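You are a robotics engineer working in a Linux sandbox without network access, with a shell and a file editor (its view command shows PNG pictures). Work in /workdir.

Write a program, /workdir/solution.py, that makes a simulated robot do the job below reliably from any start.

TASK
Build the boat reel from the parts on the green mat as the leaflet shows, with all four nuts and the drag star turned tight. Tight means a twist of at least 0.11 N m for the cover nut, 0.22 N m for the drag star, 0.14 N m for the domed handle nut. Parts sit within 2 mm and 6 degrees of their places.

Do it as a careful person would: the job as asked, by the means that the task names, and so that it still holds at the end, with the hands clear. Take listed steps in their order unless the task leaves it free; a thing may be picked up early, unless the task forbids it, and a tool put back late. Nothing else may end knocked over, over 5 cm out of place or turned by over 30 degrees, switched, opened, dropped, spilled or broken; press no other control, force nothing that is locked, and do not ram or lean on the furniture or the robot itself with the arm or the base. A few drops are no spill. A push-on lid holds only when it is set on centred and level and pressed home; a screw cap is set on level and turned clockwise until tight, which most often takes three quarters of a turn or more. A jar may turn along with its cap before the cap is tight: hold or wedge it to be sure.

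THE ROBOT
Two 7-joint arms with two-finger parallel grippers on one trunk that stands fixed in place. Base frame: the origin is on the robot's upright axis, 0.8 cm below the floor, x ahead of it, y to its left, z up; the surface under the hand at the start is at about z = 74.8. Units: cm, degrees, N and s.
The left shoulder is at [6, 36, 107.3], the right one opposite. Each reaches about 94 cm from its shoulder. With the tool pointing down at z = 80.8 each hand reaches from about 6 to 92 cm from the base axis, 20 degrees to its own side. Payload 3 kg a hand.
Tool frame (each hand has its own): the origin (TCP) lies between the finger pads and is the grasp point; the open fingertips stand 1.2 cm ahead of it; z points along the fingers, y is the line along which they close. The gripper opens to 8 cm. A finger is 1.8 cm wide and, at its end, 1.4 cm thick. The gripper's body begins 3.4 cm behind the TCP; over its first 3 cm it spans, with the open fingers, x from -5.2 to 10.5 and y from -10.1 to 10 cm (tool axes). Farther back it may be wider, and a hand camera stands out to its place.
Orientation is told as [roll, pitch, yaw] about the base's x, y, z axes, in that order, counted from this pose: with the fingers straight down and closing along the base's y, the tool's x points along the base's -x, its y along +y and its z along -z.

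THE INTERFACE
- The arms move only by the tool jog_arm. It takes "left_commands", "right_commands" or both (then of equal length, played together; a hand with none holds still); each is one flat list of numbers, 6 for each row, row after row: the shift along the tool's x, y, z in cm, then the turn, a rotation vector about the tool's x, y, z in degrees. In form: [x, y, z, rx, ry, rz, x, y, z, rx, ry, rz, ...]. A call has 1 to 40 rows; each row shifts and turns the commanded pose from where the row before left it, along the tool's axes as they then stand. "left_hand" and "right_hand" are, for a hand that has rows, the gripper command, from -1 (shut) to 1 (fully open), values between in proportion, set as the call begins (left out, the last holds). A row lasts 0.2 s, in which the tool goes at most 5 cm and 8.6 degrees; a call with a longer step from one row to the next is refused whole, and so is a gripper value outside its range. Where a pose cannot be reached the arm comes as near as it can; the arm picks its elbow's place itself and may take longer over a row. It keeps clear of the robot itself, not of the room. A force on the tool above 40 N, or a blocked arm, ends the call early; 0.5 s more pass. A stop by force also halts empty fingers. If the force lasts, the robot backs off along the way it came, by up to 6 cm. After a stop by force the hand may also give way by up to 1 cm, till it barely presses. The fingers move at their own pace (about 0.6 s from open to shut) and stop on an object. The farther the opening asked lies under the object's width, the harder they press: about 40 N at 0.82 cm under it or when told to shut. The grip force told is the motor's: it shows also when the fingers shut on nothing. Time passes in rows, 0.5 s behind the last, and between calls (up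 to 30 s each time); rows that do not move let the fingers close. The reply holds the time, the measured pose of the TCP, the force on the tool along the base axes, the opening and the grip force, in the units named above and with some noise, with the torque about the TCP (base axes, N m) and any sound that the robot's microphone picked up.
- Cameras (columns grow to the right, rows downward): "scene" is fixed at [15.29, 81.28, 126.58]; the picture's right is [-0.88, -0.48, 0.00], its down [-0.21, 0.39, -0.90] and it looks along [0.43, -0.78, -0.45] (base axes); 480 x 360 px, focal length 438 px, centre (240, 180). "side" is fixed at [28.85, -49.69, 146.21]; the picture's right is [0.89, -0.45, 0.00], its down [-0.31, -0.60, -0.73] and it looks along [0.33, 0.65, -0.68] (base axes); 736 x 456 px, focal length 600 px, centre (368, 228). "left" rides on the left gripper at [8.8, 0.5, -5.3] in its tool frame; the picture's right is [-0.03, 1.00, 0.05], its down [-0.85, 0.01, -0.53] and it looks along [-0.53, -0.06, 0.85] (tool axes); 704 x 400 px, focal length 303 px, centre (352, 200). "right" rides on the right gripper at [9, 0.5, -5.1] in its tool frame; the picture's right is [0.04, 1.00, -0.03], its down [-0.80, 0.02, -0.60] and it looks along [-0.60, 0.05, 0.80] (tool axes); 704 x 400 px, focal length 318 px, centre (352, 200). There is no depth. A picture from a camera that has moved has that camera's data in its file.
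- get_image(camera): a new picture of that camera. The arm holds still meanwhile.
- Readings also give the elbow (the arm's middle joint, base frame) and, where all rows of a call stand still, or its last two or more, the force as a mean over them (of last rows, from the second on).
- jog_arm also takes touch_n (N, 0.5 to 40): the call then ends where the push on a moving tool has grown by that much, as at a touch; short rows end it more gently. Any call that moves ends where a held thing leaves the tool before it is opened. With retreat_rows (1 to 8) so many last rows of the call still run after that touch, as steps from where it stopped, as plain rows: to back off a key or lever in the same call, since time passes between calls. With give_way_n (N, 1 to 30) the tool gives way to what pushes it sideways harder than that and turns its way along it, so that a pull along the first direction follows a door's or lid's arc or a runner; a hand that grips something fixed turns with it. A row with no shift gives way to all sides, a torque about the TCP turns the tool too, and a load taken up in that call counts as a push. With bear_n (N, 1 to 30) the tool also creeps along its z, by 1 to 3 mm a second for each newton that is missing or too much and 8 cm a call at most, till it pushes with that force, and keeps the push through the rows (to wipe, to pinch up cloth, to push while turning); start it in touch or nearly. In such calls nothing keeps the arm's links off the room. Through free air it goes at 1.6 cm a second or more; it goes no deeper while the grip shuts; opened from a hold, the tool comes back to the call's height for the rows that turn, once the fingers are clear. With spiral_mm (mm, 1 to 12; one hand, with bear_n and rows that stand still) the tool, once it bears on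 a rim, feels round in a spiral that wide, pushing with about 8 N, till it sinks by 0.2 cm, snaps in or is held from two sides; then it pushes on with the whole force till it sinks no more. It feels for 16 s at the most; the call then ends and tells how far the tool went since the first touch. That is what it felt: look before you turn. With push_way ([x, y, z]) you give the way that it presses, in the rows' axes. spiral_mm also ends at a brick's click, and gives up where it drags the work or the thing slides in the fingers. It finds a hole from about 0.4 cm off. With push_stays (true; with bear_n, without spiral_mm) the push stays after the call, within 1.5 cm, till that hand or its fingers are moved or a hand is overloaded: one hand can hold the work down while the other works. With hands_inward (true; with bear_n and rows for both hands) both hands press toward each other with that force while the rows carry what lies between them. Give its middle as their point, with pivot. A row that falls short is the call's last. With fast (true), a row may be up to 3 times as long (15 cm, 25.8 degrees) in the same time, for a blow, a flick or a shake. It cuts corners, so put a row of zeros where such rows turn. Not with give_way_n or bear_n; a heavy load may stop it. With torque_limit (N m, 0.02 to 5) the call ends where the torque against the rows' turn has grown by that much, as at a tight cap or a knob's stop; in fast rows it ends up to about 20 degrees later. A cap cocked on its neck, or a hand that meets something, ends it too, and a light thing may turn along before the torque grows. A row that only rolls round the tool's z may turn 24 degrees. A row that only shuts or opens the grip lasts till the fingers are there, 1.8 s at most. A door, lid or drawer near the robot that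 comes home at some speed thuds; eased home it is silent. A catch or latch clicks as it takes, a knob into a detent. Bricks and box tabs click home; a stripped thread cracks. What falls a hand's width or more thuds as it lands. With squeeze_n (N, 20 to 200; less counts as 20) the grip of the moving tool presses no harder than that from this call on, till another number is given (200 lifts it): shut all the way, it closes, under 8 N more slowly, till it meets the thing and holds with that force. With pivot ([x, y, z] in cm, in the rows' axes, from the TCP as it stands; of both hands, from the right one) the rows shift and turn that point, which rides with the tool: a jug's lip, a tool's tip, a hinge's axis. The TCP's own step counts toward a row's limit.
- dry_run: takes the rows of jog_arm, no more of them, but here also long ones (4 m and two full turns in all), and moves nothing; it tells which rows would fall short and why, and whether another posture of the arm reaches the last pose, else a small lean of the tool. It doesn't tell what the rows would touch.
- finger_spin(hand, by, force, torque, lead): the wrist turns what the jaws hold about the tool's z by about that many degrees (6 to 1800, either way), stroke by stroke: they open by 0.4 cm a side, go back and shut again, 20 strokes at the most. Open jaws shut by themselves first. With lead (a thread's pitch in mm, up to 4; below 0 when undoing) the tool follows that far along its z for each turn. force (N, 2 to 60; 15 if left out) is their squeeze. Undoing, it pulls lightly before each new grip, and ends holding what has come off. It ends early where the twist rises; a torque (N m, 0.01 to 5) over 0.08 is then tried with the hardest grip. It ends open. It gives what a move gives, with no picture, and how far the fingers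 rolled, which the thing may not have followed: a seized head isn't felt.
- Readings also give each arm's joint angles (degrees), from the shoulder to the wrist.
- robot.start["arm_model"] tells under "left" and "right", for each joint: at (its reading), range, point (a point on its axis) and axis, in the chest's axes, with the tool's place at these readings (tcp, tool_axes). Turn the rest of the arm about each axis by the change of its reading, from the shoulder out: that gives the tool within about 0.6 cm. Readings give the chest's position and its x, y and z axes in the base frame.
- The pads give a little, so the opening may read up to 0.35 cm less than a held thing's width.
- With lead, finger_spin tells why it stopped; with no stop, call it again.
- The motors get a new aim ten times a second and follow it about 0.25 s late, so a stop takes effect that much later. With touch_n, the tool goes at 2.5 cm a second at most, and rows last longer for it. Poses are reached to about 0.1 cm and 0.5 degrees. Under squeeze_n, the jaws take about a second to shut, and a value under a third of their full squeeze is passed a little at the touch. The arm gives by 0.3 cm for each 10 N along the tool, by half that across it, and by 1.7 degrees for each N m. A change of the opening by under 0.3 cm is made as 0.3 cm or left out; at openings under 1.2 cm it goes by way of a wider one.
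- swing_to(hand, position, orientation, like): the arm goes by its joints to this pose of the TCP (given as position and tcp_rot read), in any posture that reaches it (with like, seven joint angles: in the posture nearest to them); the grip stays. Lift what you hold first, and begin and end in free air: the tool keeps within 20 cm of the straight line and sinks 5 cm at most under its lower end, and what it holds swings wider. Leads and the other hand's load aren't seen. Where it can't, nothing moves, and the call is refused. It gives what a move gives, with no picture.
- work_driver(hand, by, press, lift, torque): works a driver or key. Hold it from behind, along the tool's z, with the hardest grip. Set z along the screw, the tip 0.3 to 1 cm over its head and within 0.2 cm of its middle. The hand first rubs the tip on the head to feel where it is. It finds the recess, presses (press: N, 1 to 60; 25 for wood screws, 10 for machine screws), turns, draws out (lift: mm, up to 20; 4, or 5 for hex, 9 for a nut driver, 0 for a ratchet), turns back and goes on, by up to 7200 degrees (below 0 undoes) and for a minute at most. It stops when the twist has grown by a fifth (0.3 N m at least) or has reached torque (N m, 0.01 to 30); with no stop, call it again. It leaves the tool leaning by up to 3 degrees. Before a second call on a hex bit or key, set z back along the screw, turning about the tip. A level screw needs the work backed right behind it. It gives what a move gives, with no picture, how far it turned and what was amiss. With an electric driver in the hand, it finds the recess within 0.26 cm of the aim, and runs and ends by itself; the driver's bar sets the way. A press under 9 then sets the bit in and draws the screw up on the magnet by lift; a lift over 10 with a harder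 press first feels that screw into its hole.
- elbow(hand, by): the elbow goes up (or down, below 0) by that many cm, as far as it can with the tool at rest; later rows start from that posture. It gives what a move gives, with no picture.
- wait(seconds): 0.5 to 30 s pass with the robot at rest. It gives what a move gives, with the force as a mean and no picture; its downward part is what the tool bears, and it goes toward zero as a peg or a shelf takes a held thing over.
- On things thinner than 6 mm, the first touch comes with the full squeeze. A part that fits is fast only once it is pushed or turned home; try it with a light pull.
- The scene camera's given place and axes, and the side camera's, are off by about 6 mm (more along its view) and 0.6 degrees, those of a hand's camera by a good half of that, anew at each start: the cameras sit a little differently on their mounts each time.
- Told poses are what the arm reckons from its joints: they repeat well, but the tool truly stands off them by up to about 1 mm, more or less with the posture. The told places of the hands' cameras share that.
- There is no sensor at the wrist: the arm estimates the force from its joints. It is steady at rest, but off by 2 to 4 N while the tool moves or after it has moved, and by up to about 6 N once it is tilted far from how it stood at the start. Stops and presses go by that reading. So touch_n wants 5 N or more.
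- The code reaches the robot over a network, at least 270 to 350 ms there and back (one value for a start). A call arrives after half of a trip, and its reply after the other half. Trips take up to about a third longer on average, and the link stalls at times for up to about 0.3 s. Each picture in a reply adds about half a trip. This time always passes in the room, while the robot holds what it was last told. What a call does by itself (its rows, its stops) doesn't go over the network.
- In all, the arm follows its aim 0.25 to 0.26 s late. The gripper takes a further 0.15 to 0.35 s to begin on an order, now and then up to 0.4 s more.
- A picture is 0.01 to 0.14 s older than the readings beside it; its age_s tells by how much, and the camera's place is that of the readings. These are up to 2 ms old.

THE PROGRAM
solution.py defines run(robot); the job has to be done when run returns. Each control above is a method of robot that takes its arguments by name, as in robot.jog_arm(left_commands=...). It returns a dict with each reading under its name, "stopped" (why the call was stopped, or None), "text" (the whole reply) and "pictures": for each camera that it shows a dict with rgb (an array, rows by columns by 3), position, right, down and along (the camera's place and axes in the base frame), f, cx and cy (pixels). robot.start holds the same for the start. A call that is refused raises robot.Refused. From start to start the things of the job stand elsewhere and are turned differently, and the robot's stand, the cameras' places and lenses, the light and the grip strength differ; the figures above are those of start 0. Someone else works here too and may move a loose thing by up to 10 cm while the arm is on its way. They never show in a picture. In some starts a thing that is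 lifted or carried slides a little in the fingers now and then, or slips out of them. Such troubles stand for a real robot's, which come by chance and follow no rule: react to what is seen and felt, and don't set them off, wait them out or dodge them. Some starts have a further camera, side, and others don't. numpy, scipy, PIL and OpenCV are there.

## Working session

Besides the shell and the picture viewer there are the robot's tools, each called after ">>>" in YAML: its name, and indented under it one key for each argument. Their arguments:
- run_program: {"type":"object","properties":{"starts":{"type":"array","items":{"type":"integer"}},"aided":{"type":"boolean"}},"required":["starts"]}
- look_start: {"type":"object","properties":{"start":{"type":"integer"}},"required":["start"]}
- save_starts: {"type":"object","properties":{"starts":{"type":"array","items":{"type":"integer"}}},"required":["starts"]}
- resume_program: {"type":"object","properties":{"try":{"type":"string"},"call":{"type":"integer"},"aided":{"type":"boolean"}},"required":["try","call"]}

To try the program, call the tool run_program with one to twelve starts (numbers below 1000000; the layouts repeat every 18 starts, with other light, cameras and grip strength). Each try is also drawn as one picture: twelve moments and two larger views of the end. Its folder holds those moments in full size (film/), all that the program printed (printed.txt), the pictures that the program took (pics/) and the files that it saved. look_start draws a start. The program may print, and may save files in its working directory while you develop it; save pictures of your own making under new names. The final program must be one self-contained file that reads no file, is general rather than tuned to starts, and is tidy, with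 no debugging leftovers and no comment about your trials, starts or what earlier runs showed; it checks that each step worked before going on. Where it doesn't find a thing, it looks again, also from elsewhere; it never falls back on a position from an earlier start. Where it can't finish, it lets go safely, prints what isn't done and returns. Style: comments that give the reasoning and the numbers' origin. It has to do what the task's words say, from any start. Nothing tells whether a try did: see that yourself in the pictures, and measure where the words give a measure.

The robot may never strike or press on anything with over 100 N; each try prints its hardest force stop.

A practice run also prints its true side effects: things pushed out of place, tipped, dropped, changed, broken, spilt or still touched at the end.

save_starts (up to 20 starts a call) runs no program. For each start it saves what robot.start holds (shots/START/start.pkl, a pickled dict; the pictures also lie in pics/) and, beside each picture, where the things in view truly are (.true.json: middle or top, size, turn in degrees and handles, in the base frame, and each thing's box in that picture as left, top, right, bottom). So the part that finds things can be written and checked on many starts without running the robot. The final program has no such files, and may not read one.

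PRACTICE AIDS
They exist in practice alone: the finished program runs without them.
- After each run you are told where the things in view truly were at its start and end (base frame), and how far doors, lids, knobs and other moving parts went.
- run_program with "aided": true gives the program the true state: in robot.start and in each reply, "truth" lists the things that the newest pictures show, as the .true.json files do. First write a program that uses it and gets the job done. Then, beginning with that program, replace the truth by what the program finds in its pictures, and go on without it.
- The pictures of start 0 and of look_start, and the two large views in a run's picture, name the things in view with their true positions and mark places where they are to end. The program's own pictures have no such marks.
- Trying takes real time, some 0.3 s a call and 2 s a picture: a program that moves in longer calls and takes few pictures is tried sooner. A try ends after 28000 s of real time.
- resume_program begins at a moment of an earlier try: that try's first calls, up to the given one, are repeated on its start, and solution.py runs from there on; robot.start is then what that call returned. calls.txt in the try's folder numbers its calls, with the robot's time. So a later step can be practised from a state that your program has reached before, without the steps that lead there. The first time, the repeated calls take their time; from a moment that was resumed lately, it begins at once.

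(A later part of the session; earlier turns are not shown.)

```bash
cd /workdir && ls . src dev runs && wc -l src/*.py dev/*.py && cat src/00_head.py src/10_solids.py src/20_models.py
```

```text
.:
__pycache__
dev
pics
runs
shots
solution.py
src
start0
v

dev:
b.sh
ba.py
base.py
e1.py
e2.py
e3.py
e4.py
frames.pkl
hooks.py
leaf.py
lib.py
lines.py
m1.py
mont.py
t_frame.py
tr.py
tri.py
vw.py

runs:
002_start4
004_start4
005_start4
006_start4

src:
00_head.py
10_solids.py
20_models.py
30_vision.py
35_search.py
40_arm.py
50_bench.py
   89 src/00_head.py
  162 src/10_solids.py
   91 src/20_models.py
  153 src/30_vision.py
   84 src/35_search.py
  126 src/40_arm.py
  129 src/50_bench.py
   47 dev/ba.py
   46 dev/base.py
   29 dev/e1.py
   40 dev/e2.py
   53 dev/e3.py
   16 dev/e4.py
   43 dev/hooks.py
   13 dev/leaf.py
   48 dev/lib.py
   22 dev/lines.py
   36 dev/m1.py
   13 dev/mont.py
   23 dev/t_frame.py
    8 dev/tr.py
   12 dev/tri.py
   20 dev/vw.py
 1303 total
"""Builds the boat reel from the parts on the green mat, in the leaflet's order.

Every part is found by fitting an edge model of it to the hand cameras' pictures. It is
measured again in the fingers, brought over its place, lowered by feel, and looked at once
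it is let go. Units: cm, degrees, N.
"""
import itertools
import math

import cv2
import numpy as np
from scipy import ndimage, optimize
from scipy.spatial.transform import Rotation

UP = np.array([0.0, 0.0, 1.0])


class Failed(Exception):
    """A step did not work."""


# ---------------------------------------------------------------- geometry

def norm(v):
    return np.linalg.norm(v, axis=-1)


def unit(v):
    return np.asarray(v, float) / np.maximum(norm(v), 1e-12)[..., None]


def turn(rotvec):
    return Rotation.from_rotvec(rotvec, degrees=True).as_matrix()


def rotvec_of(R):
    return Rotation.from_matrix(R).as_rotvec(degrees=True)


def about_z(angle):
    return turn([0, 0, angle])


def heading(angle):
    return np.array([math.cos(math.radians(angle)), math.sin(math.radians(angle)), 0.0])


def azimuth(v):
    return math.degrees(math.atan2(v[1], v[0]))


def wrap(angle, period=360.0):
    return (angle + period / 2) % period - period / 2


def swing(a, b):
    """The shortest rotation that takes direction a to direction b."""
    axis = np.cross(a, b)
    angle = math.degrees(math.atan2(norm(axis), np.dot(a, b)))
    return turn(unit(axis if norm(axis) > 1e-9 else np.cross(a, [0.6, 0.8, 0.0])) * angle)


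class Pose:
    """A place p and axes R (as columns)."""

    def __init__(self, p=(0, 0, 0), R=np.eye(3)):
        self.p, self.R = np.array(p, float), np.array(R, float)

    def __call__(self, points):
        return np.asarray(points, float) @ self.R.T + self.p

    def __mul__(self, other):
        return Pose(self(other.p), self.R @ other.R)

    def inverse(self):
        return Pose(-self.R.T @ self.p, self.R.T)

    def moved(self, shift):
        return Pose(self.p + shift, self.R)

    @property
    def yaw(self):
        return azimuth(self.R[:, 0])

    @property
    def tilt(self):
        return math.degrees(math.acos(np.clip(self.R[2, 2], -1, 1)))


# ---------------------------------------------------------------- solids and their edges
# An edge is a table with one row for each sample: point (3), tangent (3), and the side that
# is brighter when one walks along it, seen from above: 1 left, -1 right, 0 not known.

SAMPLE = 0.16  # spacing of the samples: some 3 px from 15 cm away


def line_edge(a, b, bright=0):
    a, b = np.array(a, float), np.array(b, float)
    n = int(np.clip(norm(b - a) / SAMPLE, 1, 16))
    t = (np.arange(n)[:, None] + 0.5) / n
    return np.c_[a + t * (b - a), np.tile(unit(b - a), (n, 1)), np.full(n, bright)]


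def circle_edge(x, y, z, r, bright=0):
    n = int(np.clip(2 * math.pi * r / SAMPLE, 20, 90))
    a = np.arange(n) * 2 * math.pi / n
    c, s = np.cos(a), np.sin(a)
    return np.c_[x + r * c, y + r * s, np.full(n, z), -s, c, np.zeros(n), np.full(n, bright)]


def span(origin, step, low, high):
    """The range of t in which origin + t * step lies between low and high."""
    step = np.where(abs(step) < 1e-9, 1e-9, step)
    a, b = (low - origin) / step, (high - origin) / step
    return np.minimum(a, b), np.maximum(a, b)


def spaced(a, b, step):
    return np.linspace(a, b, math.ceil(np.max(abs(np.subtract(b, a))) / step) + 1)


def tapered_box(sections, step):
    """Points on the skin of a body whose cross sections (z, x0, x1, y0, y1) are rectangles."""
    slices = np.vstack([spaced(a, b, step) for a, b in zip(sections, sections[1:])])
    points = []
    for i, (z, x0, x1, y0, y1) in enumerate(slices):
        points += [(x, y, z) for x in spaced(x0, x1, step) for y in spaced(y0, y1, step)
                   if i in (0, len(slices) - 1) or x in (x0, x1) or y in (y0, y1)]
    return np.unique(np.round(points, 3), axis=0)


class Rod:
    """An upright cylinder with bores (x, y, radius). `show` names the edges that a picture
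    has: t(op rim), b(ottom rim), s(ides), h(oles); capitals where the top is the brighter side."""

    def __init__(self, r, z0, z1, show='', at=(0, 0), bores=()):
        self.r, self.z0, self.z1, self.show = r, z0, z1, show
        self.at, self.bores = np.array(at, float)[:2], bores

    def edges(self, eye):
        out = []
        if 't' in self.show.lower():
            out.append(circle_edge(*self.at, self.z1, self.r, int('T' in self.show)))
        if 'b' in self.show:
            out.append(circle_edge(*self.at, self.z0, self.r))
        if 'h' in self.show.lower():
            out += [circle_edge(x, y, self.z1, r, -int('H' in self.show)) for x, y, r in self.bores]
        way = eye[:2] - self.at
        if 's' in self.show and norm(way) > 1.2 * self.r:
            half = math.degrees(math.acos(self.r / norm(way)))
            for side in (-half, half):
                x, y = self.at + self.r * heading(azimuth(way) + side)[:2]
                out.append(line_edge((x, y, self.z0), (x, y, self.z1)))
        return out

    def hides(self, points, eye):
        ray = eye - points
        t0, t1 = np.clip(span(points[:, 2], ray[:, 2], self.z0 + 0.004, self.z1 - 0.004), 0, 1)
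        start, flat = points[:, :2], ray[:, :2]
        t = np.clip(((self.at - start) * flat).sum(1) / np.maximum((flat * flat).sum(1), 1e-9), t0, t1)
        hit = (t1 > t0) & (norm(start + t[:, None] * flat - self.at) < self.r - 0.004)
        for x, y, r in self.bores:
            hit &= np.maximum(norm(start + t0[:, None] * flat - (x, y)),
                              norm(start + t1[:, None] * flat - (x, y))) > r + 0.004
        return hit

    def distance(self, points):
        side = norm(points[..., :2] - self.at) - self.r
        end = abs(points[..., 2] - (self.z0 + self.z1) / 2) - (self.z1 - self.z0) / 2
        return np.hypot(np.maximum(side, 0), np.maximum(end, 0)) + np.minimum(np.maximum(side, end), 0)

    def surface(self, step):
        return np.vstack([circle_edge(*self.at, z, self.r)[::2, :3] for z in spaced(self.z0, self.z1, step)])


class Block:
    """A box between two corners; `show` 't' if its top rim is seen."""

    def __init__(self, low, high, show=''):
        self.low, self.high, self.show = np.array(low, float), np.array(high, float), show

    def edges(self, eye):
        (x0, y0, _), (x1, y1, z) = self.low, self.high
        return Outline([(x0, y0), (x1, y0), (x1, y1), (x0, y1)], z).edges(eye) if self.show else []

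    def hides(self, points, eye):
        t0, t1 = span(points, eye - points, self.low + 0.004, self.high - 0.004)
        return np.maximum(t0.max(1), 0) < np.minimum(t1.min(1), 1)

    def distance(self, points):
        d = abs(points - (self.low + self.high) / 2) - (self.high - self.low) / 2
        return norm(np.maximum(d, 0)) + np.minimum(d.max(-1), 0)

    def surface(self, step):
        (x0, y0, z0), (x1, y1, z1) = self.low, self.high
        return tapered_box([(z0, x0, x1, y0, y1), (z1, x0, x1, y0, y1)], step)


class Outline:
    """A closed flat polygon that is seen but has no bulk."""

    def __init__(self, corners, z, bright=0):
        corners = [(x, y, z) for x, y, *_ in corners]
        self.rows = [line_edge(a, b, bright) for a, b in zip(corners, corners[1:] + corners[:1])]

    def edges(self, eye):
        return self.rows

    def hides(self, points, eye):
        return np.zeros(len(points), bool)

    def distance(self, points):
        return np.full(points.shape[:-1], np.inf)

    def surface(self, step):
        return np.vstack(self.rows)[::3, :3]


class Body:
    """A shape (a list of solids) at a pose, in a size."""

    def __init__(self, shape, pose, scale=1.0):
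        self.shape, self.pose, self.scale = shape, pose, scale

    def at(self, pose):
        return Body(self.shape, pose, self.scale)

    def point(self, local):
        return self.pose(np.asarray(local, float) * self.scale)

    def local(self, points):
        return (np.asarray(points) - self.pose.p) @ self.pose.R / self.scale

    def hides(self, points, eye):
        points, eye = self.local(points), self.local(eye)
        return np.any([solid.hides(points, eye) for solid in self.shape], axis=0)

    def distance(self, points):
        points = self.local(points)
        return np.min([solid.distance(points) for solid in self.shape], axis=0) * self.scale

    def edges(self, view, others=()):
        """The edge samples, in the body's own axes, that the view can see."""
        eye = view.pose.p
        rows = np.vstack([edge for solid in self.shape for edge in solid.edges(self.local(eye))])
        rows = rows[view.shows(self.point(rows[:, :3]))]
        for body in (self, *others):
            rows = rows[~body.hides(self.point(rows[:, :3]), eye)]
        return rows


# ---------------------------------------------------------------- the reel's parts
# Sizes were measured from close pictures and are those of a reel whose posts stand 4.28 cm from
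# its axis; the whole kit comes a few percent larger or smaller, which the fit of the frame
# tells. Each shape has its origin under its middle, z up, x toward the reel's foot.

POSTS = [heading(a)[:2] * 4.28 for a in (0, 115, -115)]
SHAFT = (-2.62, 0.0)  # the drive shaft stands opposite the foot

FRAME = [Rod(1.49, 2.4, 2.78, 'TH', bores=[(0, 0, 1.15)]),  # the bearing's cup
         Rod(5.17, 2.3, 2.44, 'TH', bores=[(0, 0, 4.84)]),  # bright rim of the side plate
         Rod(5.1, 0.5, 2.35),
         Block((-5.94, -6.13, 0), (7.92, 6.13, 0.57), 't'),  # the stand's base
         Block((6.09, -3.74, 0), (7.21, 3.74, 6.16), 't'),  # its upright
         Block((4.55, -1.2, 2), (5.6, 1.2, 7.2)), Block((5.3, -3.3, 3), (6.2, 3.3, 5.7))]  # the foot
for post in POSTS:
    FRAME += [Rod(0.447, 2.4, 7.67, 'Ts', post), Rod(0.235, 7.67, 11.55, 's', post)]


def star_outline():
    return [(heading(72 * k) * r + heading(72 * k + 90) * w)[:2]
            for k in range(5) for r, w in ((0.95, -0.47), (2.7, -0.22), (2.7, 0.22), (0.95, 0.47))]


class Kind:
    """A sort of part: its shape, the rims (height, radii) it is first recognised by, and a ring
    (radius, height) on its top whose colour tells it from others."""

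    def __init__(self, name, shape, rims, paint, colour, period=None, anchor=0.0):
        self.name, self.shape, self.rims, self.paint, self.colour = name, shape, rims, paint, colour
        self.period = period  # degrees after which it looks the same; None if it is round
        self.anchor = anchor  # x of the middle of the rims and of the ring


def ring(r, height, bore, show='TsH'):
    return Rod(r, 0, height, show, bores=[(0, 0, bore)])


BEARING = Kind('bearing', [ring(1.1, 1.0, 0.48, 'tsH')], (1.0, [1.1, 0.48]), (0.8, 1.0), 'red')
SPOOL = Kind('spool', [Rod(0.45, 0, 1.1), Rod(3.5, 1.1, 1.3, 't'), Rod(3.15, 1.3, 4.8, 's'),
                       Rod(3.5, 4.8, 5.0, 't'), Rod(0.45, 5.2, 7.25, 's')],
             (5.0, [3.5]), (2.5, 5.0), 'gold')
BRIDGE = Kind('bridge', [Rod(5.13, 0, 0.4, 'tH', bores=[(0, 0, 0.5)] + [(*p, 0.27) for p in POSTS]),
                         Rod(0.45, 0.4, 5.7, 's', SHAFT), Rod(0.4, 5.7, 6.3, '', SHAFT),
                         Rod(0.24, 6.3, 7.35, 's', SHAFT)],
              (0.4, [5.13, 0.5]), (3.5, 0.4), 'steel', period=360)
RATCHET = Kind('ratchet wheel', [ring(1.3, 0.4, 0.5, 'th')], (0.4, [1.3]), (0.85, 0.4), 'dark')
PINION = Kind('pinion', [ring(0.77, 1.5, 0.49, 'tH')], (1.5, [0.77, 0.49]), (0.62, 1.5), 'steel')
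GEAR = Kind('drive gear', [ring(1.84, 1.0, 0.5, 'tH')], (1.0, [1.82, 0.5]), (1.2, 1.0), 'gold')
DISC = Kind('drag disc', [ring(1.6, 0.2, 0.5, 'th')], (0.2, [1.6]), (1.1, 0.2), 'dark')
PLATE = Kind('pressure plate', [Rod(1.48, 0, 0.18, 't'), Rod(0.71, 0.18, 0.86, 'tH', bores=[(0, 0, 0.5)])],
             (0.18, [1.48]), (1.15, 0.18), 'steel')
COVER = Kind('gear cover', [Rod(5.12, 0, 2.6, 'tsh', bores=[(*SHAFT, 0.78)] + [(*p, 0.26) for p in POSTS]),
                            Rod(1.08, 2.6, 3.77, 'Ts')],
             (2.6, [5.12]), (3.6, 2.6), 'blue', period=360)
NUT = Kind('cover nut', [Rod(0.6, 0, 0.3), Rod(0.85, 0.3, 1.2, 'tH', bores=[(0, 0, 0.26)])],
           (1.2, [0.85, 0.26]), (0.56, 1.2), 'steel')
SLEEVE = Kind('spacer sleeve', [ring(0.745, 1.67, 0.51, 'tsbH')], (1.67, [0.745, 0.51]), (0.63, 1.67), 'steel')
STAR = Kind('drag star', [ring(1.0, 1.0, 0.47, 'H'), Outline(star_outline(), 1.0)],
            (1.0, [0.47]), (0.75, 1.0), 'gold', period=72)
HANDLE = Kind('handle', [Block((-1.15, -0.85, 0), (1.15, 0.85, 0.6), 't'),
                         Rod(0.95, 0.4, 2.5, 't', (4.6, 0)), Rod(0.95, 0.4, 2.5, 't', (-4.6, 0))],
              (2.5, [0.95]), (0.5, 2.9), 'dark', period=360, anchor=4.6)
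CAP = Kind('handle nut', [Rod(1.0, 0, 1.28, 'ts')], (1.28, [1.0]), (0.6, 1.35), 'gold')


# ---------------------------------------------------------------- the hand
# Cross sections (z, x0, x1, y0, y1) in the tool frame; a finger's y counts from its pad.

TIP = 1.2  # the fingertips stand this far ahead of the TCP
FINGER_TIP = [(TIP, -0.9, 0.9, 0, 1.3), (-0.6, -0.9, 0.9, 0, 1.35)]
FINGER_NECK = [(-0.6, -1.05, 1.05, 0.7, 1.6), (-2.3, -1.05, 1.05, 1.6, 2.7), (-3.6, -1.05, 1.05, 1.2, 2.7)]
FINGER = np.vstack([tapered_box(FINGER_TIP, 0.35), tapered_box(FINGER_NECK, 0.45)])
HOUSING = np.vstack([
    tapered_box([(-3.4, -1.9, 1.9, -10.1, 10.1), (-9.4, -2.6, 2.6, -10.1, 10.1)], 0.7),
    tapered_box([(-4.7, -5.2, -2.0, -2.0, 2.0), (-10, -5.2, -2.0, -2.0, 2.0)], 0.7),  # box at the back
    tapered_box([(-4.3, 7.5, 11.5, -2.0, 2.0), (-8.0, 7.0, 11.5, -2.0, 2.0)], 1.0),  # camera
    tapered_box([(-7.0, 7.0, 9.0, -0.8, 0.8), (-10, 2.5, 5.0, -0.8, 0.8)], 0.7),  # its stalk
    tapered_box([(-9.4, -5.0, 5.0, -5.0, 5.0), (-13, -8.0, 8.0, -8.0, 8.0), (-24, -8.0, 8.0, -8.0, 8.0)], 2.5)])


def finger_points(opening):
    return np.vstack([(FINGER + (0, opening / 2, 0)) * (1, side, 1) for side in (-1, 1)])


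def finger_pieces(opening):
    """Corners of convex pieces that cover the two fingers."""
    return [np.array([(x, side * (opening / 2 + y), z) for z, *across in piece
                      for x in across[:2] for y in across[2:]])
            for side in (-1, 1) for piece in (FINGER_TIP, FINGER_NECK)]
```

```bash
cd /workdir && cat src/30_vision.py src/35_search.py
```

```text
# ---------------------------------------------------------------- pictures and model fitting

def sample(image, uv):
    """Bilinear samples of an image at pixel places of any shape (..., 2)."""
    flat = np.asarray(uv, np.float32).reshape(-1, 2)
    grid = np.resize(flat, (len(flat) // 512 + 1, 512, 2))  # cv2.remap wants short rows
    out = cv2.remap(image, grid, None, cv2.INTER_LINEAR, borderMode=cv2.BORDER_REPLICATE)
    return out.reshape(-1, *image.shape[2:])[:len(flat)].reshape(*np.shape(uv)[:-1], *image.shape[2:])


class Camera:
    """A hand camera. `error` is how it truly sits against its told pose: a shift and a
    rotation vector in its own axes."""

    def __init__(self, mount):
        self.told_mount, self.error = mount, np.zeros(6)

    @property
    def correction(self):
        return Pose(self.error[:3], turn(self.error[3:]))

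    @property
    def mount(self):
        return self.told_mount * self.correction


def told_pose(picture):
    axes = np.array([picture['right'], picture['down'], picture['along']]).T
    return Pose(picture['position'], Rotation.from_matrix(axes).as_matrix())


class View:
    """One picture of a hand camera, prepared for edge work."""

    def __init__(self, picture, camera, opening):
        self.camera, self.told, self.f = camera, told_pose(picture), picture['f']
        self.centre = np.array([picture['cx'], picture['cy']]) - 0.5
        self.tool = self.told * camera.told_mount.inverse()
        self.opening = opening
        self.rgb = np.asarray(picture['rgb'])
        self.smooth = cv2.GaussianBlur(self.rgb.astype(np.float32), (0, 0), 0.6)
        self.clear = np.zeros(self.rgb.shape[:2], np.uint8)
        self.clear[3:-3, 3:-3] = 1
        for piece in finger_pieces(opening):
            hull = cv2.convexHull(np.rint(self.project(self.tool(piece))).astype(np.int32))
            cv2.fillConvexPoly(self.clear, hull, 0)
            cv2.polylines(self.clear, [hull], True, 0, 5)
        self.fields = {}

    @property
    def pose(self):
        return self.told * self.camera.correction

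    def project(self, points):
        pose = self.pose
        q = (np.asarray(points) - pose.p) @ pose.R
        return q[..., :2] / np.maximum(q[..., 2:], 0.5) * self.f + self.centre

    def on_level(self, uv, z):
        """Where the rays through these pixels meet the level z."""
        pose = self.pose
        q = (np.asarray(uv, float) - self.centre) / self.f
        ray = q @ pose.R[:, :2].T + pose.R[:, 2]
        return pose.p + ray * (z - pose.p[2]) / np.minimum(ray[..., 2:], -1e-3)

    def shows(self, points):
        """Which points fall into the picture and not behind a finger."""
        return sample(self.clear, self.project(points)) > 0

    def field(self, blur):
        """Edge directions as doubled angles; their length goes from 0 (plain) to 1 (clear edge)."""
        if blur not in self.fields:
            # On a log scale an edge is as strong in dim light as in bright.
            image = np.log(cv2.GaussianBlur(self.smooth, (0, 0), blur) + 25)
            gx = cv2.Sobel(image, cv2.CV_32F, 1, 0, scale=1 / 8)
            gy = cv2.Sobel(image, cv2.CV_32F, 0, 1, scale=1 / 8)
            xx, yy, xy = (gx * gx).mean(2), (gy * gy).mean(2), (gx * gy).mean(2)
            faint = 0.03 / (0.5 + blur)  # slope of a step of about a tenth in brightness
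            self.fields[blur] = np.dstack([xx - yy, 2 * xy]) / (xx + yy + faint ** 2)[..., None]
        return self.fields[blur]

    def trace(self, body, rows):
        """Pixel places of edge samples, and their normals toward the edge's left side."""
        uv = self.project(body.point(rows[:, :3]))
        along = unit(self.project(body.point(rows[:, :3] + 0.01 * rows[:, 3:6])) - uv)
        return uv, np.c_[along[:, 1], -along[:, 0]]

    def agreement(self, uv, normal, blur):
        """1 where the picture has an edge with that normal, 0 where plain, -1 where one crosses."""
        doubled = np.stack([normal[..., 0] ** 2 - normal[..., 1] ** 2,
                            2 * normal[..., 0] * normal[..., 1]], -1)
        return (sample(self.field(blur), uv) * doubled).sum(-1)

    def nearest_edges(self, uv, normal, bright, reach):
        """How far along each normal the likeliest edge lies, in px, and a weight for it."""
        steps = np.arange(-reach - 1, reach + 1.01, 0.25)
        sideways = np.c_[-normal[:, 1], normal[:, 0]]
        grid = (uv[:, None, None] + steps[None, :, None, None] * normal[:, None, None]
                + np.array([-1.0, 0, 1.0])[None, None, :, None] * sideways[:, None, None])
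        profile = sample(self.smooth, grid).mean(2)
        profile /= profile.mean(1, keepdims=True) + 25
        slope = ndimage.gaussian_filter1d(profile, 2.0, axis=1, order=1, mode='nearest') * 4
        strength = np.sqrt((slope ** 2).mean(2))
        strength *= slope.mean(2) * bright[:, None] >= 0
        inner = strength[:, 1:-1]
        peaks = inner * (inner >= strength[:, :-2]) * (inner > strength[:, 2:]) * (abs(steps[1:-1]) <= reach)
        i = np.arange(len(uv))
        best = (np.sqrt(peaks) * np.exp(-(steps[1:-1] / reach) ** 2)).argmax(1)
        a, b, c = strength[i, best], strength[i, best + 1], strength[i, best + 2]
        offset = steps[best + 1] + 0.125 * np.clip((c - a) / np.maximum(2 * b - a - c, 1e-9), -1, 1)
        return offset, np.clip((peaks[i, best] - 0.012) / 0.05, 0, 1)


def match(body, views, others=(), blur=0.6):
    """How well the body's edges lie on the pictures' edges: about 0.8 if it is there, 0 if not."""
    scores = []
    for view in views:
        rows = body.edges(view, others)
        if len(rows):
            scores.append(view.agreement(*view.trace(body, rows), blur))
    scores = np.concatenate(scores) if scores else []
    return float(np.sum(scores) / (len(scores) + 5))


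def adjust(scene, spread, reaches, guess=0.0):
    """Least squares on edge distances. scene(x) lists (view, body, others) for the unknowns x,
    which are expected within `spread` of 0. Returns x and its covariance."""
    spread = np.asarray(spread, float)
    x, normal_matrix = np.zeros(len(spread)) + guess, np.diag(spread ** -2.0)
    for reach in reaches:
        found = []
        for view, body, others in scene(x):
            rows = body.edges(view, others)
            uv, normal = view.trace(body, rows)
            found.append((rows, normal, *view.nearest_edges(uv, normal, rows[:, 6], reach)))

        def across(y):
            return np.concatenate([(view.project(body.point(rows[:, :3])) * normal).sum(1)
                                   for (view, body, _), (rows, normal, _, _) in zip(scene(y), found)])

        here = across(x)
        jacobian = np.array([(across(x + 1e-3 * e) - here) / 1e-3 for e in np.eye(len(x))]).T
        offset = np.concatenate([f[2] for f in found])
        strength = np.concatenate([f[3] for f in found])
        step = np.zeros(len(x))
        for width in np.geomspace(reach, max(0.4, reach / 5), 6):
            weight = strength / (1 + ((offset - jacobian @ step) / width) ** 2) ** 2 / 0.5 ** 2
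            normal_matrix = jacobian.T @ (jacobian * weight[:, None]) + np.diag(spread ** -2.0)
            step = np.linalg.solve(normal_matrix, jacobian.T @ (weight * offset) - x / spread ** 2)
        x = x + step
    return x, np.linalg.inv(normal_matrix)


def refine(body, views, others=(), rise=0.0, lean=0.0, spin=0.0, grow=0.0, reaches=(3, 2, 1.5)):
    """Fits the body to the views. It may always shift sideways; rise (cm), lean and spin (degrees)
    and grow (share of its size) say how far it may change in those ways."""
    spread = np.array([1.0, 1.0, rise, lean, lean, spin, grow])
    free = spread > 0

    def changed(x):
        y = np.zeros(7)
        y[free] = x
        R = body.pose.R @ turn(y[3:6])
        return Body(body.shape, Pose(body.pose.p + y[:3], R), body.scale * (1 + y[6]))

    def scene(x):
        trial = changed(x)
        return [(view, trial, others) for view in views]

    return changed(adjust(scene, spread[free], reaches)[0])


def grid(reach, step, heights=(0,)):
    """Shifts on a level square grid."""
    line = np.arange(-int(reach / step), int(reach / step) + 1) * step
    return np.array(list(itertools.product(line, line, heights)))


def scan(bodies, views, shifts, others=(), blur=1.0):
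    """Tries each of the bodies at each shift; returns the best match and the body so placed."""
    best = (-np.inf, bodies[0])
    for body in bodies:
        total, count = np.zeros(len(shifts)), 5
        for view in views:
            rows = body.edges(view, others)
            rows = rows[::len(rows) * len(shifts) // 200000 + 1]
            uv = view.project(body.point(rows[:, :3])[None] + shifts[:, None])
            total += (view.agreement(uv, view.trace(body, rows)[1], blur) * sample(view.clear, uv)).sum(1)
            count += len(rows)
        if total.max() / count > best[0]:
            best = (total.max() / count, body.at(body.pose.moved(shifts[total.argmax()])))
    return best


class Plan:
    """A view redrawn as seen from straight above. Level circles at any height are circles in it."""

    def __init__(self, view, level, middle, half, cell):
        self.eye, self.level, self.cell = view.pose.p, level, cell
        line = np.arange(-half, half, cell)
        x, y = np.meshgrid(middle[0] + line, middle[1] + line)
        self.points = np.dstack([x, y, np.full_like(x, level)])
        self.seen = view.shows(self.points)
        image = np.log(cv2.GaussianBlur(sample(view.smooth, view.project(self.points)), (0, 0), 0.6) + 25)
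        gx = cv2.Sobel(image, cv2.CV_32F, 1, 0, scale=1 / 8)
        gy = cv2.Sobel(image, cv2.CV_32F, 0, 1, scale=1 / 8)
        xx, yy, xy = (gx * gx).mean(2), (gy * gy).mean(2), (gx * gy).mean(2)
        self.field = [part * self.seen / (xx + yy + 0.03 ** 2) for part in (xx - yy, 2 * xy)]

    def circles(self, z, radii, least, most=12):
        """(score, middle) of the places where concentric circles of these radii lie at height z."""
        grown = (self.eye[2] - self.level) / (self.eye[2] - z)
        radii = np.array(radii) * grown / self.cell
        n = int(radii.max()) + 2
        y, x = np.mgrid[-n:n + 1, -n:n + 1]
        rings = [np.maximum(0, 1 - abs(np.hypot(x, y) - r)) for r in radii]
        kernel, angle = np.mean([r / r.sum() for r in rings], axis=0), 2 * np.arctan2(y, x)
        score = (cv2.filter2D(self.field[0], -1, kernel * np.cos(angle), borderType=cv2.BORDER_CONSTANT)
                 + cv2.filter2D(self.field[1], -1, kernel * np.sin(angle), borderType=cv2.BORDER_CONSTANT))
        peaks = (score >= cv2.dilate(score, np.ones((9, 9)))) & (score > least)
        found = zip(score[peaks], self.eye + (self.points[peaks] - self.eye) / grown)
        return sorted(found, key=lambda f: -f[0])[:most]


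def find_frame(view, level):
    """The reel's frame in one view, as (match, body). Its size stands in for the unknown height."""
    plan = Plan(view, level + 2.4, (65, view.pose.p[1] / 3), 45, 0.15)
    seeds = [(score, middle, scale) for scale in np.arange(0.88, 1.1, 0.02)
             for score, middle in plan.circles(level + 2.4, np.array([5.17, 4.84]) * scale, 0.15, 2)]
    best = (0.0, None)
    for _, middle, scale in sorted(seeds, key=lambda seed: -seed[0])[:6]:
        turned = [Body(FRAME, Pose(middle - 2.4 * scale * UP, about_z(yaw)), scale) for yaw in range(0, 360, 5)]
        body = refine(scan(turned, [view], grid(0, 1))[1], [view], spin=5, grow=0.03)
        best = max(best, (match(body, [view]), body), key=lambda b: b[0])
    return best
```

```bash
cd /workdir && cat src/40_arm.py src/50_bench.py
```

```text
# ---------------------------------------------------------------- one arm

DOWN = np.diag([-1.0, 1.0, -1.0])  # tool axes at roll = pitch = yaw = 0
STILL = [0.0] * 6
# Lengths from robot.start["arm_model"]: shoulder to elbow, elbow to wrist, and from the wrist
# to the TCP along and across the tool; the forearm's roll axis is 12.1 degrees off its length.
UPPER_ARM, FOREARM, WRIST_ALONG, WRIST_ACROSS, FOREARM_SKEW = 32.66, 39.28, 20.7, 8.8, 12.1


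def tool_axes(yaw, tilt=0.0):
    """Fingers down, turned by yaw, then tilted about the closing line toward the camera's side."""
    return about_z(yaw) @ DOWN @ turn([0, tilt, 0])


class Arm:
    """Moves one arm to poses in the base frame and keeps its latest readings."""

    def __init__(self, robot, name):
        self.robot, self.name, self.side = robot, name, 1 if name == 'left' else -1
        self.shoulder = np.add(robot.start['chest position'], robot.start['arm_model'][name]['point'][0])
        self.roll_range = robot.start['arm_model'][name]['range'][6]
        self.read(robot.start)
        self.aim = self.pose  # the commanded pose, from which jog_arm counts
        picture = robot.start['pictures'].get(name) or self.picture()
        self.camera = Camera(self.pose.inverse() * told_pose(picture))
        self.load = None  # the held part's body, in the tool frame
        self.frame = None  # the reel's frame as this arm's camera places it

    def read(self, reply):
        def own(key):
            return np.array(reply[f'{self.name}_{key}'], float)

        R = Rotation.from_euler('xyz', own('tcp_rot'), degrees=True).as_matrix() @ DOWN
        self.pose, self.force, self.torque = Pose(own('position'), R), own('force'), own('ft_torque')
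        self.opening, self.grip_force = float(own('gripper_width')), float(own('grip_force'))
        self.joints, self.elbow = own('joint angles'), own('elbow')
        return reply

    def picture(self):
        return self.robot.get_image(camera=self.name)['pictures'][self.name]

    def look(self):
        return View(self.picture(), self.camera, self.opening)

    def posture(self, tool):
        """With the elbow up: the wrist's place, its bend (joint 6) and its roll (joint 7)."""
        z, forearm = tool.R[:, 2], unit((tool.p - self.shoulder) * (1, 1, 0))
        for _ in range(5):
            out = unit(forearm - z * (forearm @ z))
            wrist = tool.p - WRIST_ALONG * z - WRIST_ACROSS * out
            reach, line = norm(wrist - self.shoulder), unit(wrist - self.shoulder)
            cosine = (reach ** 2 + FOREARM ** 2 - UPPER_ARM ** 2) / (2 * reach * FOREARM)
            dip = math.acos(np.clip(cosine, -1, 1)) + math.radians(FOREARM_SKEW)
            forearm = unit(forearm + 3 * (line * math.cos(dip) - unit(UP - line * line[2]) * math.sin(dip)))
        bend = math.degrees(math.acos(np.clip(forearm @ z, -1, 1))) * np.sign(np.cross(z, out) @ np.cross(line, UP))
        roll = -self.side * math.degrees(math.atan2(out @ tool.R[:, 1], -out @ tool.R[:, 0]))
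        middle = np.mean(self.roll_range)
        return wrist, bend, middle + wrap(roll - middle)

    def reaches(self, tool, spare=1.0):
        """Whether the pose keeps off the arm's limits; spare scales the margins."""
        wrist, bend, roll = self.posture(tool)
        return (norm(wrist - self.shoulder) < UPPER_ARM + FOREARM - 0.5 - spare
                and norm((wrist - self.shoulder)[:2]) > 21 + 2 * spare and 6 + 4 * spare < bend < 165
                and self.roll_range[0] + 6 + 6 * spare < roll < self.roll_range[1] - 6 - 6 * spare)

    def between(self, a, b, step=4.0, twist=7.5):
        """Poses from a (not included) to b, rolling the way round that joint 7 allows."""
        lean = rotvec_of(swing(a.R[:, 2], b.R[:, 2]))
        expected = (self.side * (self.posture(a)[2] - self.posture(b)[2])
                    + azimuth(a.p - self.shoulder) - azimuth(b.p - self.shoulder))
        roll = expected + wrap(rotvec_of((turn(lean) @ a.R).T @ b.R)[2] - expected)
        n = max(1, math.ceil(max(norm(b.p - a.p) / step, math.hypot(norm(lean), roll) / twist)))
        return [Pose(a.p + (b.p - a.p) * t, turn(lean * t) @ a.R @ about_z(roll * t))
                for t in np.arange(1, n + 1) / n]

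    def jog(self, rows, **options):
        options[self.name + '_commands'] = [float(x) for row in rows for x in row]
        return self.read(self.robot.jog_arm(**options))

    def follow(self, poses, rest=0, **options):
        """Runs through the poses, then rests for some rows. False if it stopped or fell short."""
        poses = list(poses) + [poses[-1]] * rest
        for first in range(0, len(poses), 40):
            leg = [self.aim] + poses[first:first + 40]
            steps = [a.inverse() * b for a, b in zip(leg, leg[1:])]
            reply = self.jog([[*s.p, *rotvec_of(s.R)] for s in steps], **options)
            self.aim = leg[-1]
            miss = self.aim.inverse() * self.pose
            if reply['stopped'] or 'short' in reply['text'] or norm(miss.p) > 1.2:
                self.aim = self.pose
                return False
        return True

    def go(self, goal, step=4.0, **options):
        return self.follow(self.between(self.aim, goal, step), **options)

    def shift(self, way, step=4.0, **options):
        return self.go(self.aim.moved(way), step, **options)

    def steer(self, goal, step=1.0, **options):
        """Goes to the goal, allowing for how far friction leaves the tool behind its aim."""
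        return self.go(Pose(self.aim.p + goal.p - self.pose.p, goal.R @ self.pose.R.T @ self.aim.R), step, **options)

    def grip(self, opening, **options):
        """Sets the opening and waits till the fingers stand."""
        options[self.name + '_hand'] = float(np.clip(opening / 4 - 1, -1, 1))
        self.jog([STILL] * 4, **options)
        for _ in range(5):
            before = self.opening
            if abs(before - opening) < 0.1:
                break
            self.jog([STILL] * 2)
            if abs(self.opening - before) < 0.03:
                break

    def lift_elbow(self):
        """The elbow drifts sideways as the arm works; poses repeat best with it on top."""
        across = unit(np.cross(UP, self.posture(self.pose)[0] - self.shoulder))
        if abs((self.elbow - self.shoulder) @ across) > 7:
            try:
                self.read(self.robot.elbow(hand=self.name, by=15))
            except self.robot.Refused:
                pass


# ---------------------------------------------------------------- the bench

class Bench:
    """What is known to stand on the table, and moves that keep clear of it."""

    def __init__(self, robot):
        self.robot = robot
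        self.arms = [Arm(robot, 'left'), Arm(robot, 'right')]
        self.active = None
        self.frame = None
        self.fixtures = {}
        self.parts = []

    @property
    def level(self):
        return self.frame.pose.p[2]

    def bodies(self, but=()):
        return [self.frame, *self.fixtures.values(), *(p.body for p in self.parts if p.body and p not in but)]

    def gap(self, points, but=()):
        """The least distance from the points to anything on the table."""
        points = points[points[:, 2] < self.level + 36]
        return min(body.distance(points).min() for body in self.bodies(but)) if len(points) else 9.0

    def is_free(self, arm, tool, margin):
        points = [HOUSING[::3], finger_points(arm.opening)[::4]]
        if arm.load:
            points += [arm.load.point(solid.surface(1.0)) for solid in arm.load.shape]
        points = tool(np.vstack(points))
        return points[:, 2].min() > self.level + margin and self.gap(points) > margin

    def route(self, arm, goal):
        """The lowest free way to the goal: straight, or up, across and down."""
        start = arm.aim
        stops = [[start, goal]]
        for z in np.arange(min(start.p[2], goal.p[2]) + 2, self.level + 36, 2.0):
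            stops.append([start] + [end.moved(UP * (z - end.p[2])) for end in (start, goal) if z > end.p[2]] + [goal])
        # Where the way would stretch or fold the arm too far, pass a pose in mid reach.
        way = unit(unit((start.p - arm.shoulder) * (1, 1, 0)) + unit((goal.p - arm.shoulder) * (1, 1, 0)))
        roll = (arm.posture(start)[2] + arm.posture(goal)[2]) / 2
        middle = Pose([*(arm.shoulder + 55 * way)[:2], self.level + 28], tool_axes(azimuth(way) + arm.side * roll))
        stops += [[start, start.moved(UP * rise), middle, goal.moved(UP * rise), goal] for rise in (0, 5, 10, 15, 20)]
        for corners in stops:
            legs = [arm.between(a, b) for a, b in zip(corners, corners[1:])]
            if not all(arm.reaches(pose, 0) for leg in legs for pose in leg):
                continue
            # Straight up from the start and down to the goal was checked when these were chosen.
            across = [pose for a, b in zip(corners, corners[1:]) if norm((a.p - b.p)[:2]) + norm(a.R - b.R).sum() > 0.01
                      for pose in [a] + arm.between(a, b, 2.0)]
            if all(self.is_free(arm, pose, 1.6) for pose in across):
                return [pose for leg in legs for pose in leg + leg[-1:]]
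        return None

    def travel(self, arm, goal):
        for _ in range(3):
            poses = self.route(arm, goal)
            if poses is None:
                break
            arrived = arm.follow(poses, rest=1)
            arm.lift_elbow()
            if arrived:
                return
        raise Failed(f'the {arm.name} hand found no way')

    def use(self, arm):
        """Parks the other arm out to its own side, and calibrates this one's camera at first use."""
        if arm is not self.active:
            other = self.arms[arm is self.arms[0]]
            way = other.side * 35
            self.travel(other, Pose([*(other.shoulder + 42 * heading(way))[:2], self.level + 34], tool_axes(way)))
            self.active = arm
        if arm.frame is None:
            self.calibrate(arm)
        self.frame = arm.frame

    def aim_camera(self, arm, target, distance, axes):
        """The tool pose that shows the target a little above the picture's middle, clear of the fingers."""
        return Pose(target - axes @ arm.camera.mount(unit([0, -0.1, 1]) * distance), axes)

    def locate_frame(self):
        found = [find_frame(arm.look(), 74.0) for arm in self.arms]
        score, self.frame = max(found, key=lambda f: f[0])
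        if score < 0.5:
            raise Failed('the frame was not found')

    def calibrate(self, arm):
        """Finds how the camera truly sits, together with the frame's pose and size, from pictures
        taken while the hand rolls about its own axis over the frame, and from two tilted ones."""
        arm.grip(8.0)
        first = arm.frame is None and all(a.frame is None for a in self.arms)
        above = self.frame.pose.p + 17 * UP
        way = azimuth(above - arm.shoulder)
        poses = [Pose(above, tool_axes(way + arm.side * roll)) for roll in (85, -5, -95, -185)]
        poses += [self.aim_camera(arm, self.frame.point([0, 0, 5]), d, tool_axes(way + arm.side * roll, tilt))
                  for roll, tilt, d in ((-175, 30, 20), (-90, 30, 21), (-20, -15, 26))]
        views = []
        for pose in poses:
            while not arm.reaches(pose) and norm((pose.p - arm.shoulder)[:2]) > 62:
                pose = pose.moved(-heading(way))
            if arm.reaches(pose) and self.is_free(arm, pose, 2.0):
                self.travel(arm, pose)
                views.append(arm.look())
        rough = self.frame

        def scene(x):
            arm.camera.error = x[:6]
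            arm.frame = Body(FRAME, Pose(rough.pose.p + x[6:9], about_z(rough.pose.yaw + x[9])), rough.scale + x[10])
            return [(view, arm.frame, ()) for view in views]

        # Each view is fitted alone first, as the told camera pose is too far off for one edge search.
        marks = np.array([(*post, z) for post in POSTS for z in (2.4, 9)])
        seen = []
        for view in views:
            alone = scan([rough], [view], grid(2.0, 0.2, np.arange(-1.5, 1.6, 0.5)), blur=1.5)[1]
            alone = refine(alone, [view], rise=1, lean=1, spin=3, grow=0.03, reaches=(5, 3, 2, 1.5))
            seen.append(view.project(alone.point(marks)))
        spread = np.array([0.3] * 3 + [0.5] * 3 + [1, 1, 1, 2, 0.04 if first else 1e-4])

        def misfit(x):
            return np.concatenate([(view.project(frame.point(marks)) - uv).ravel()
                                   for (view, frame, _), uv in zip(scene(x), seen)] + [x / spread])

        guess = optimize.least_squares(misfit, np.zeros(11), loss='soft_l1').x
        scene(adjust(scene, spread, (2.5, 1.5, 1.5), guess)[0])
        self.frame = arm.frame
        return views
```

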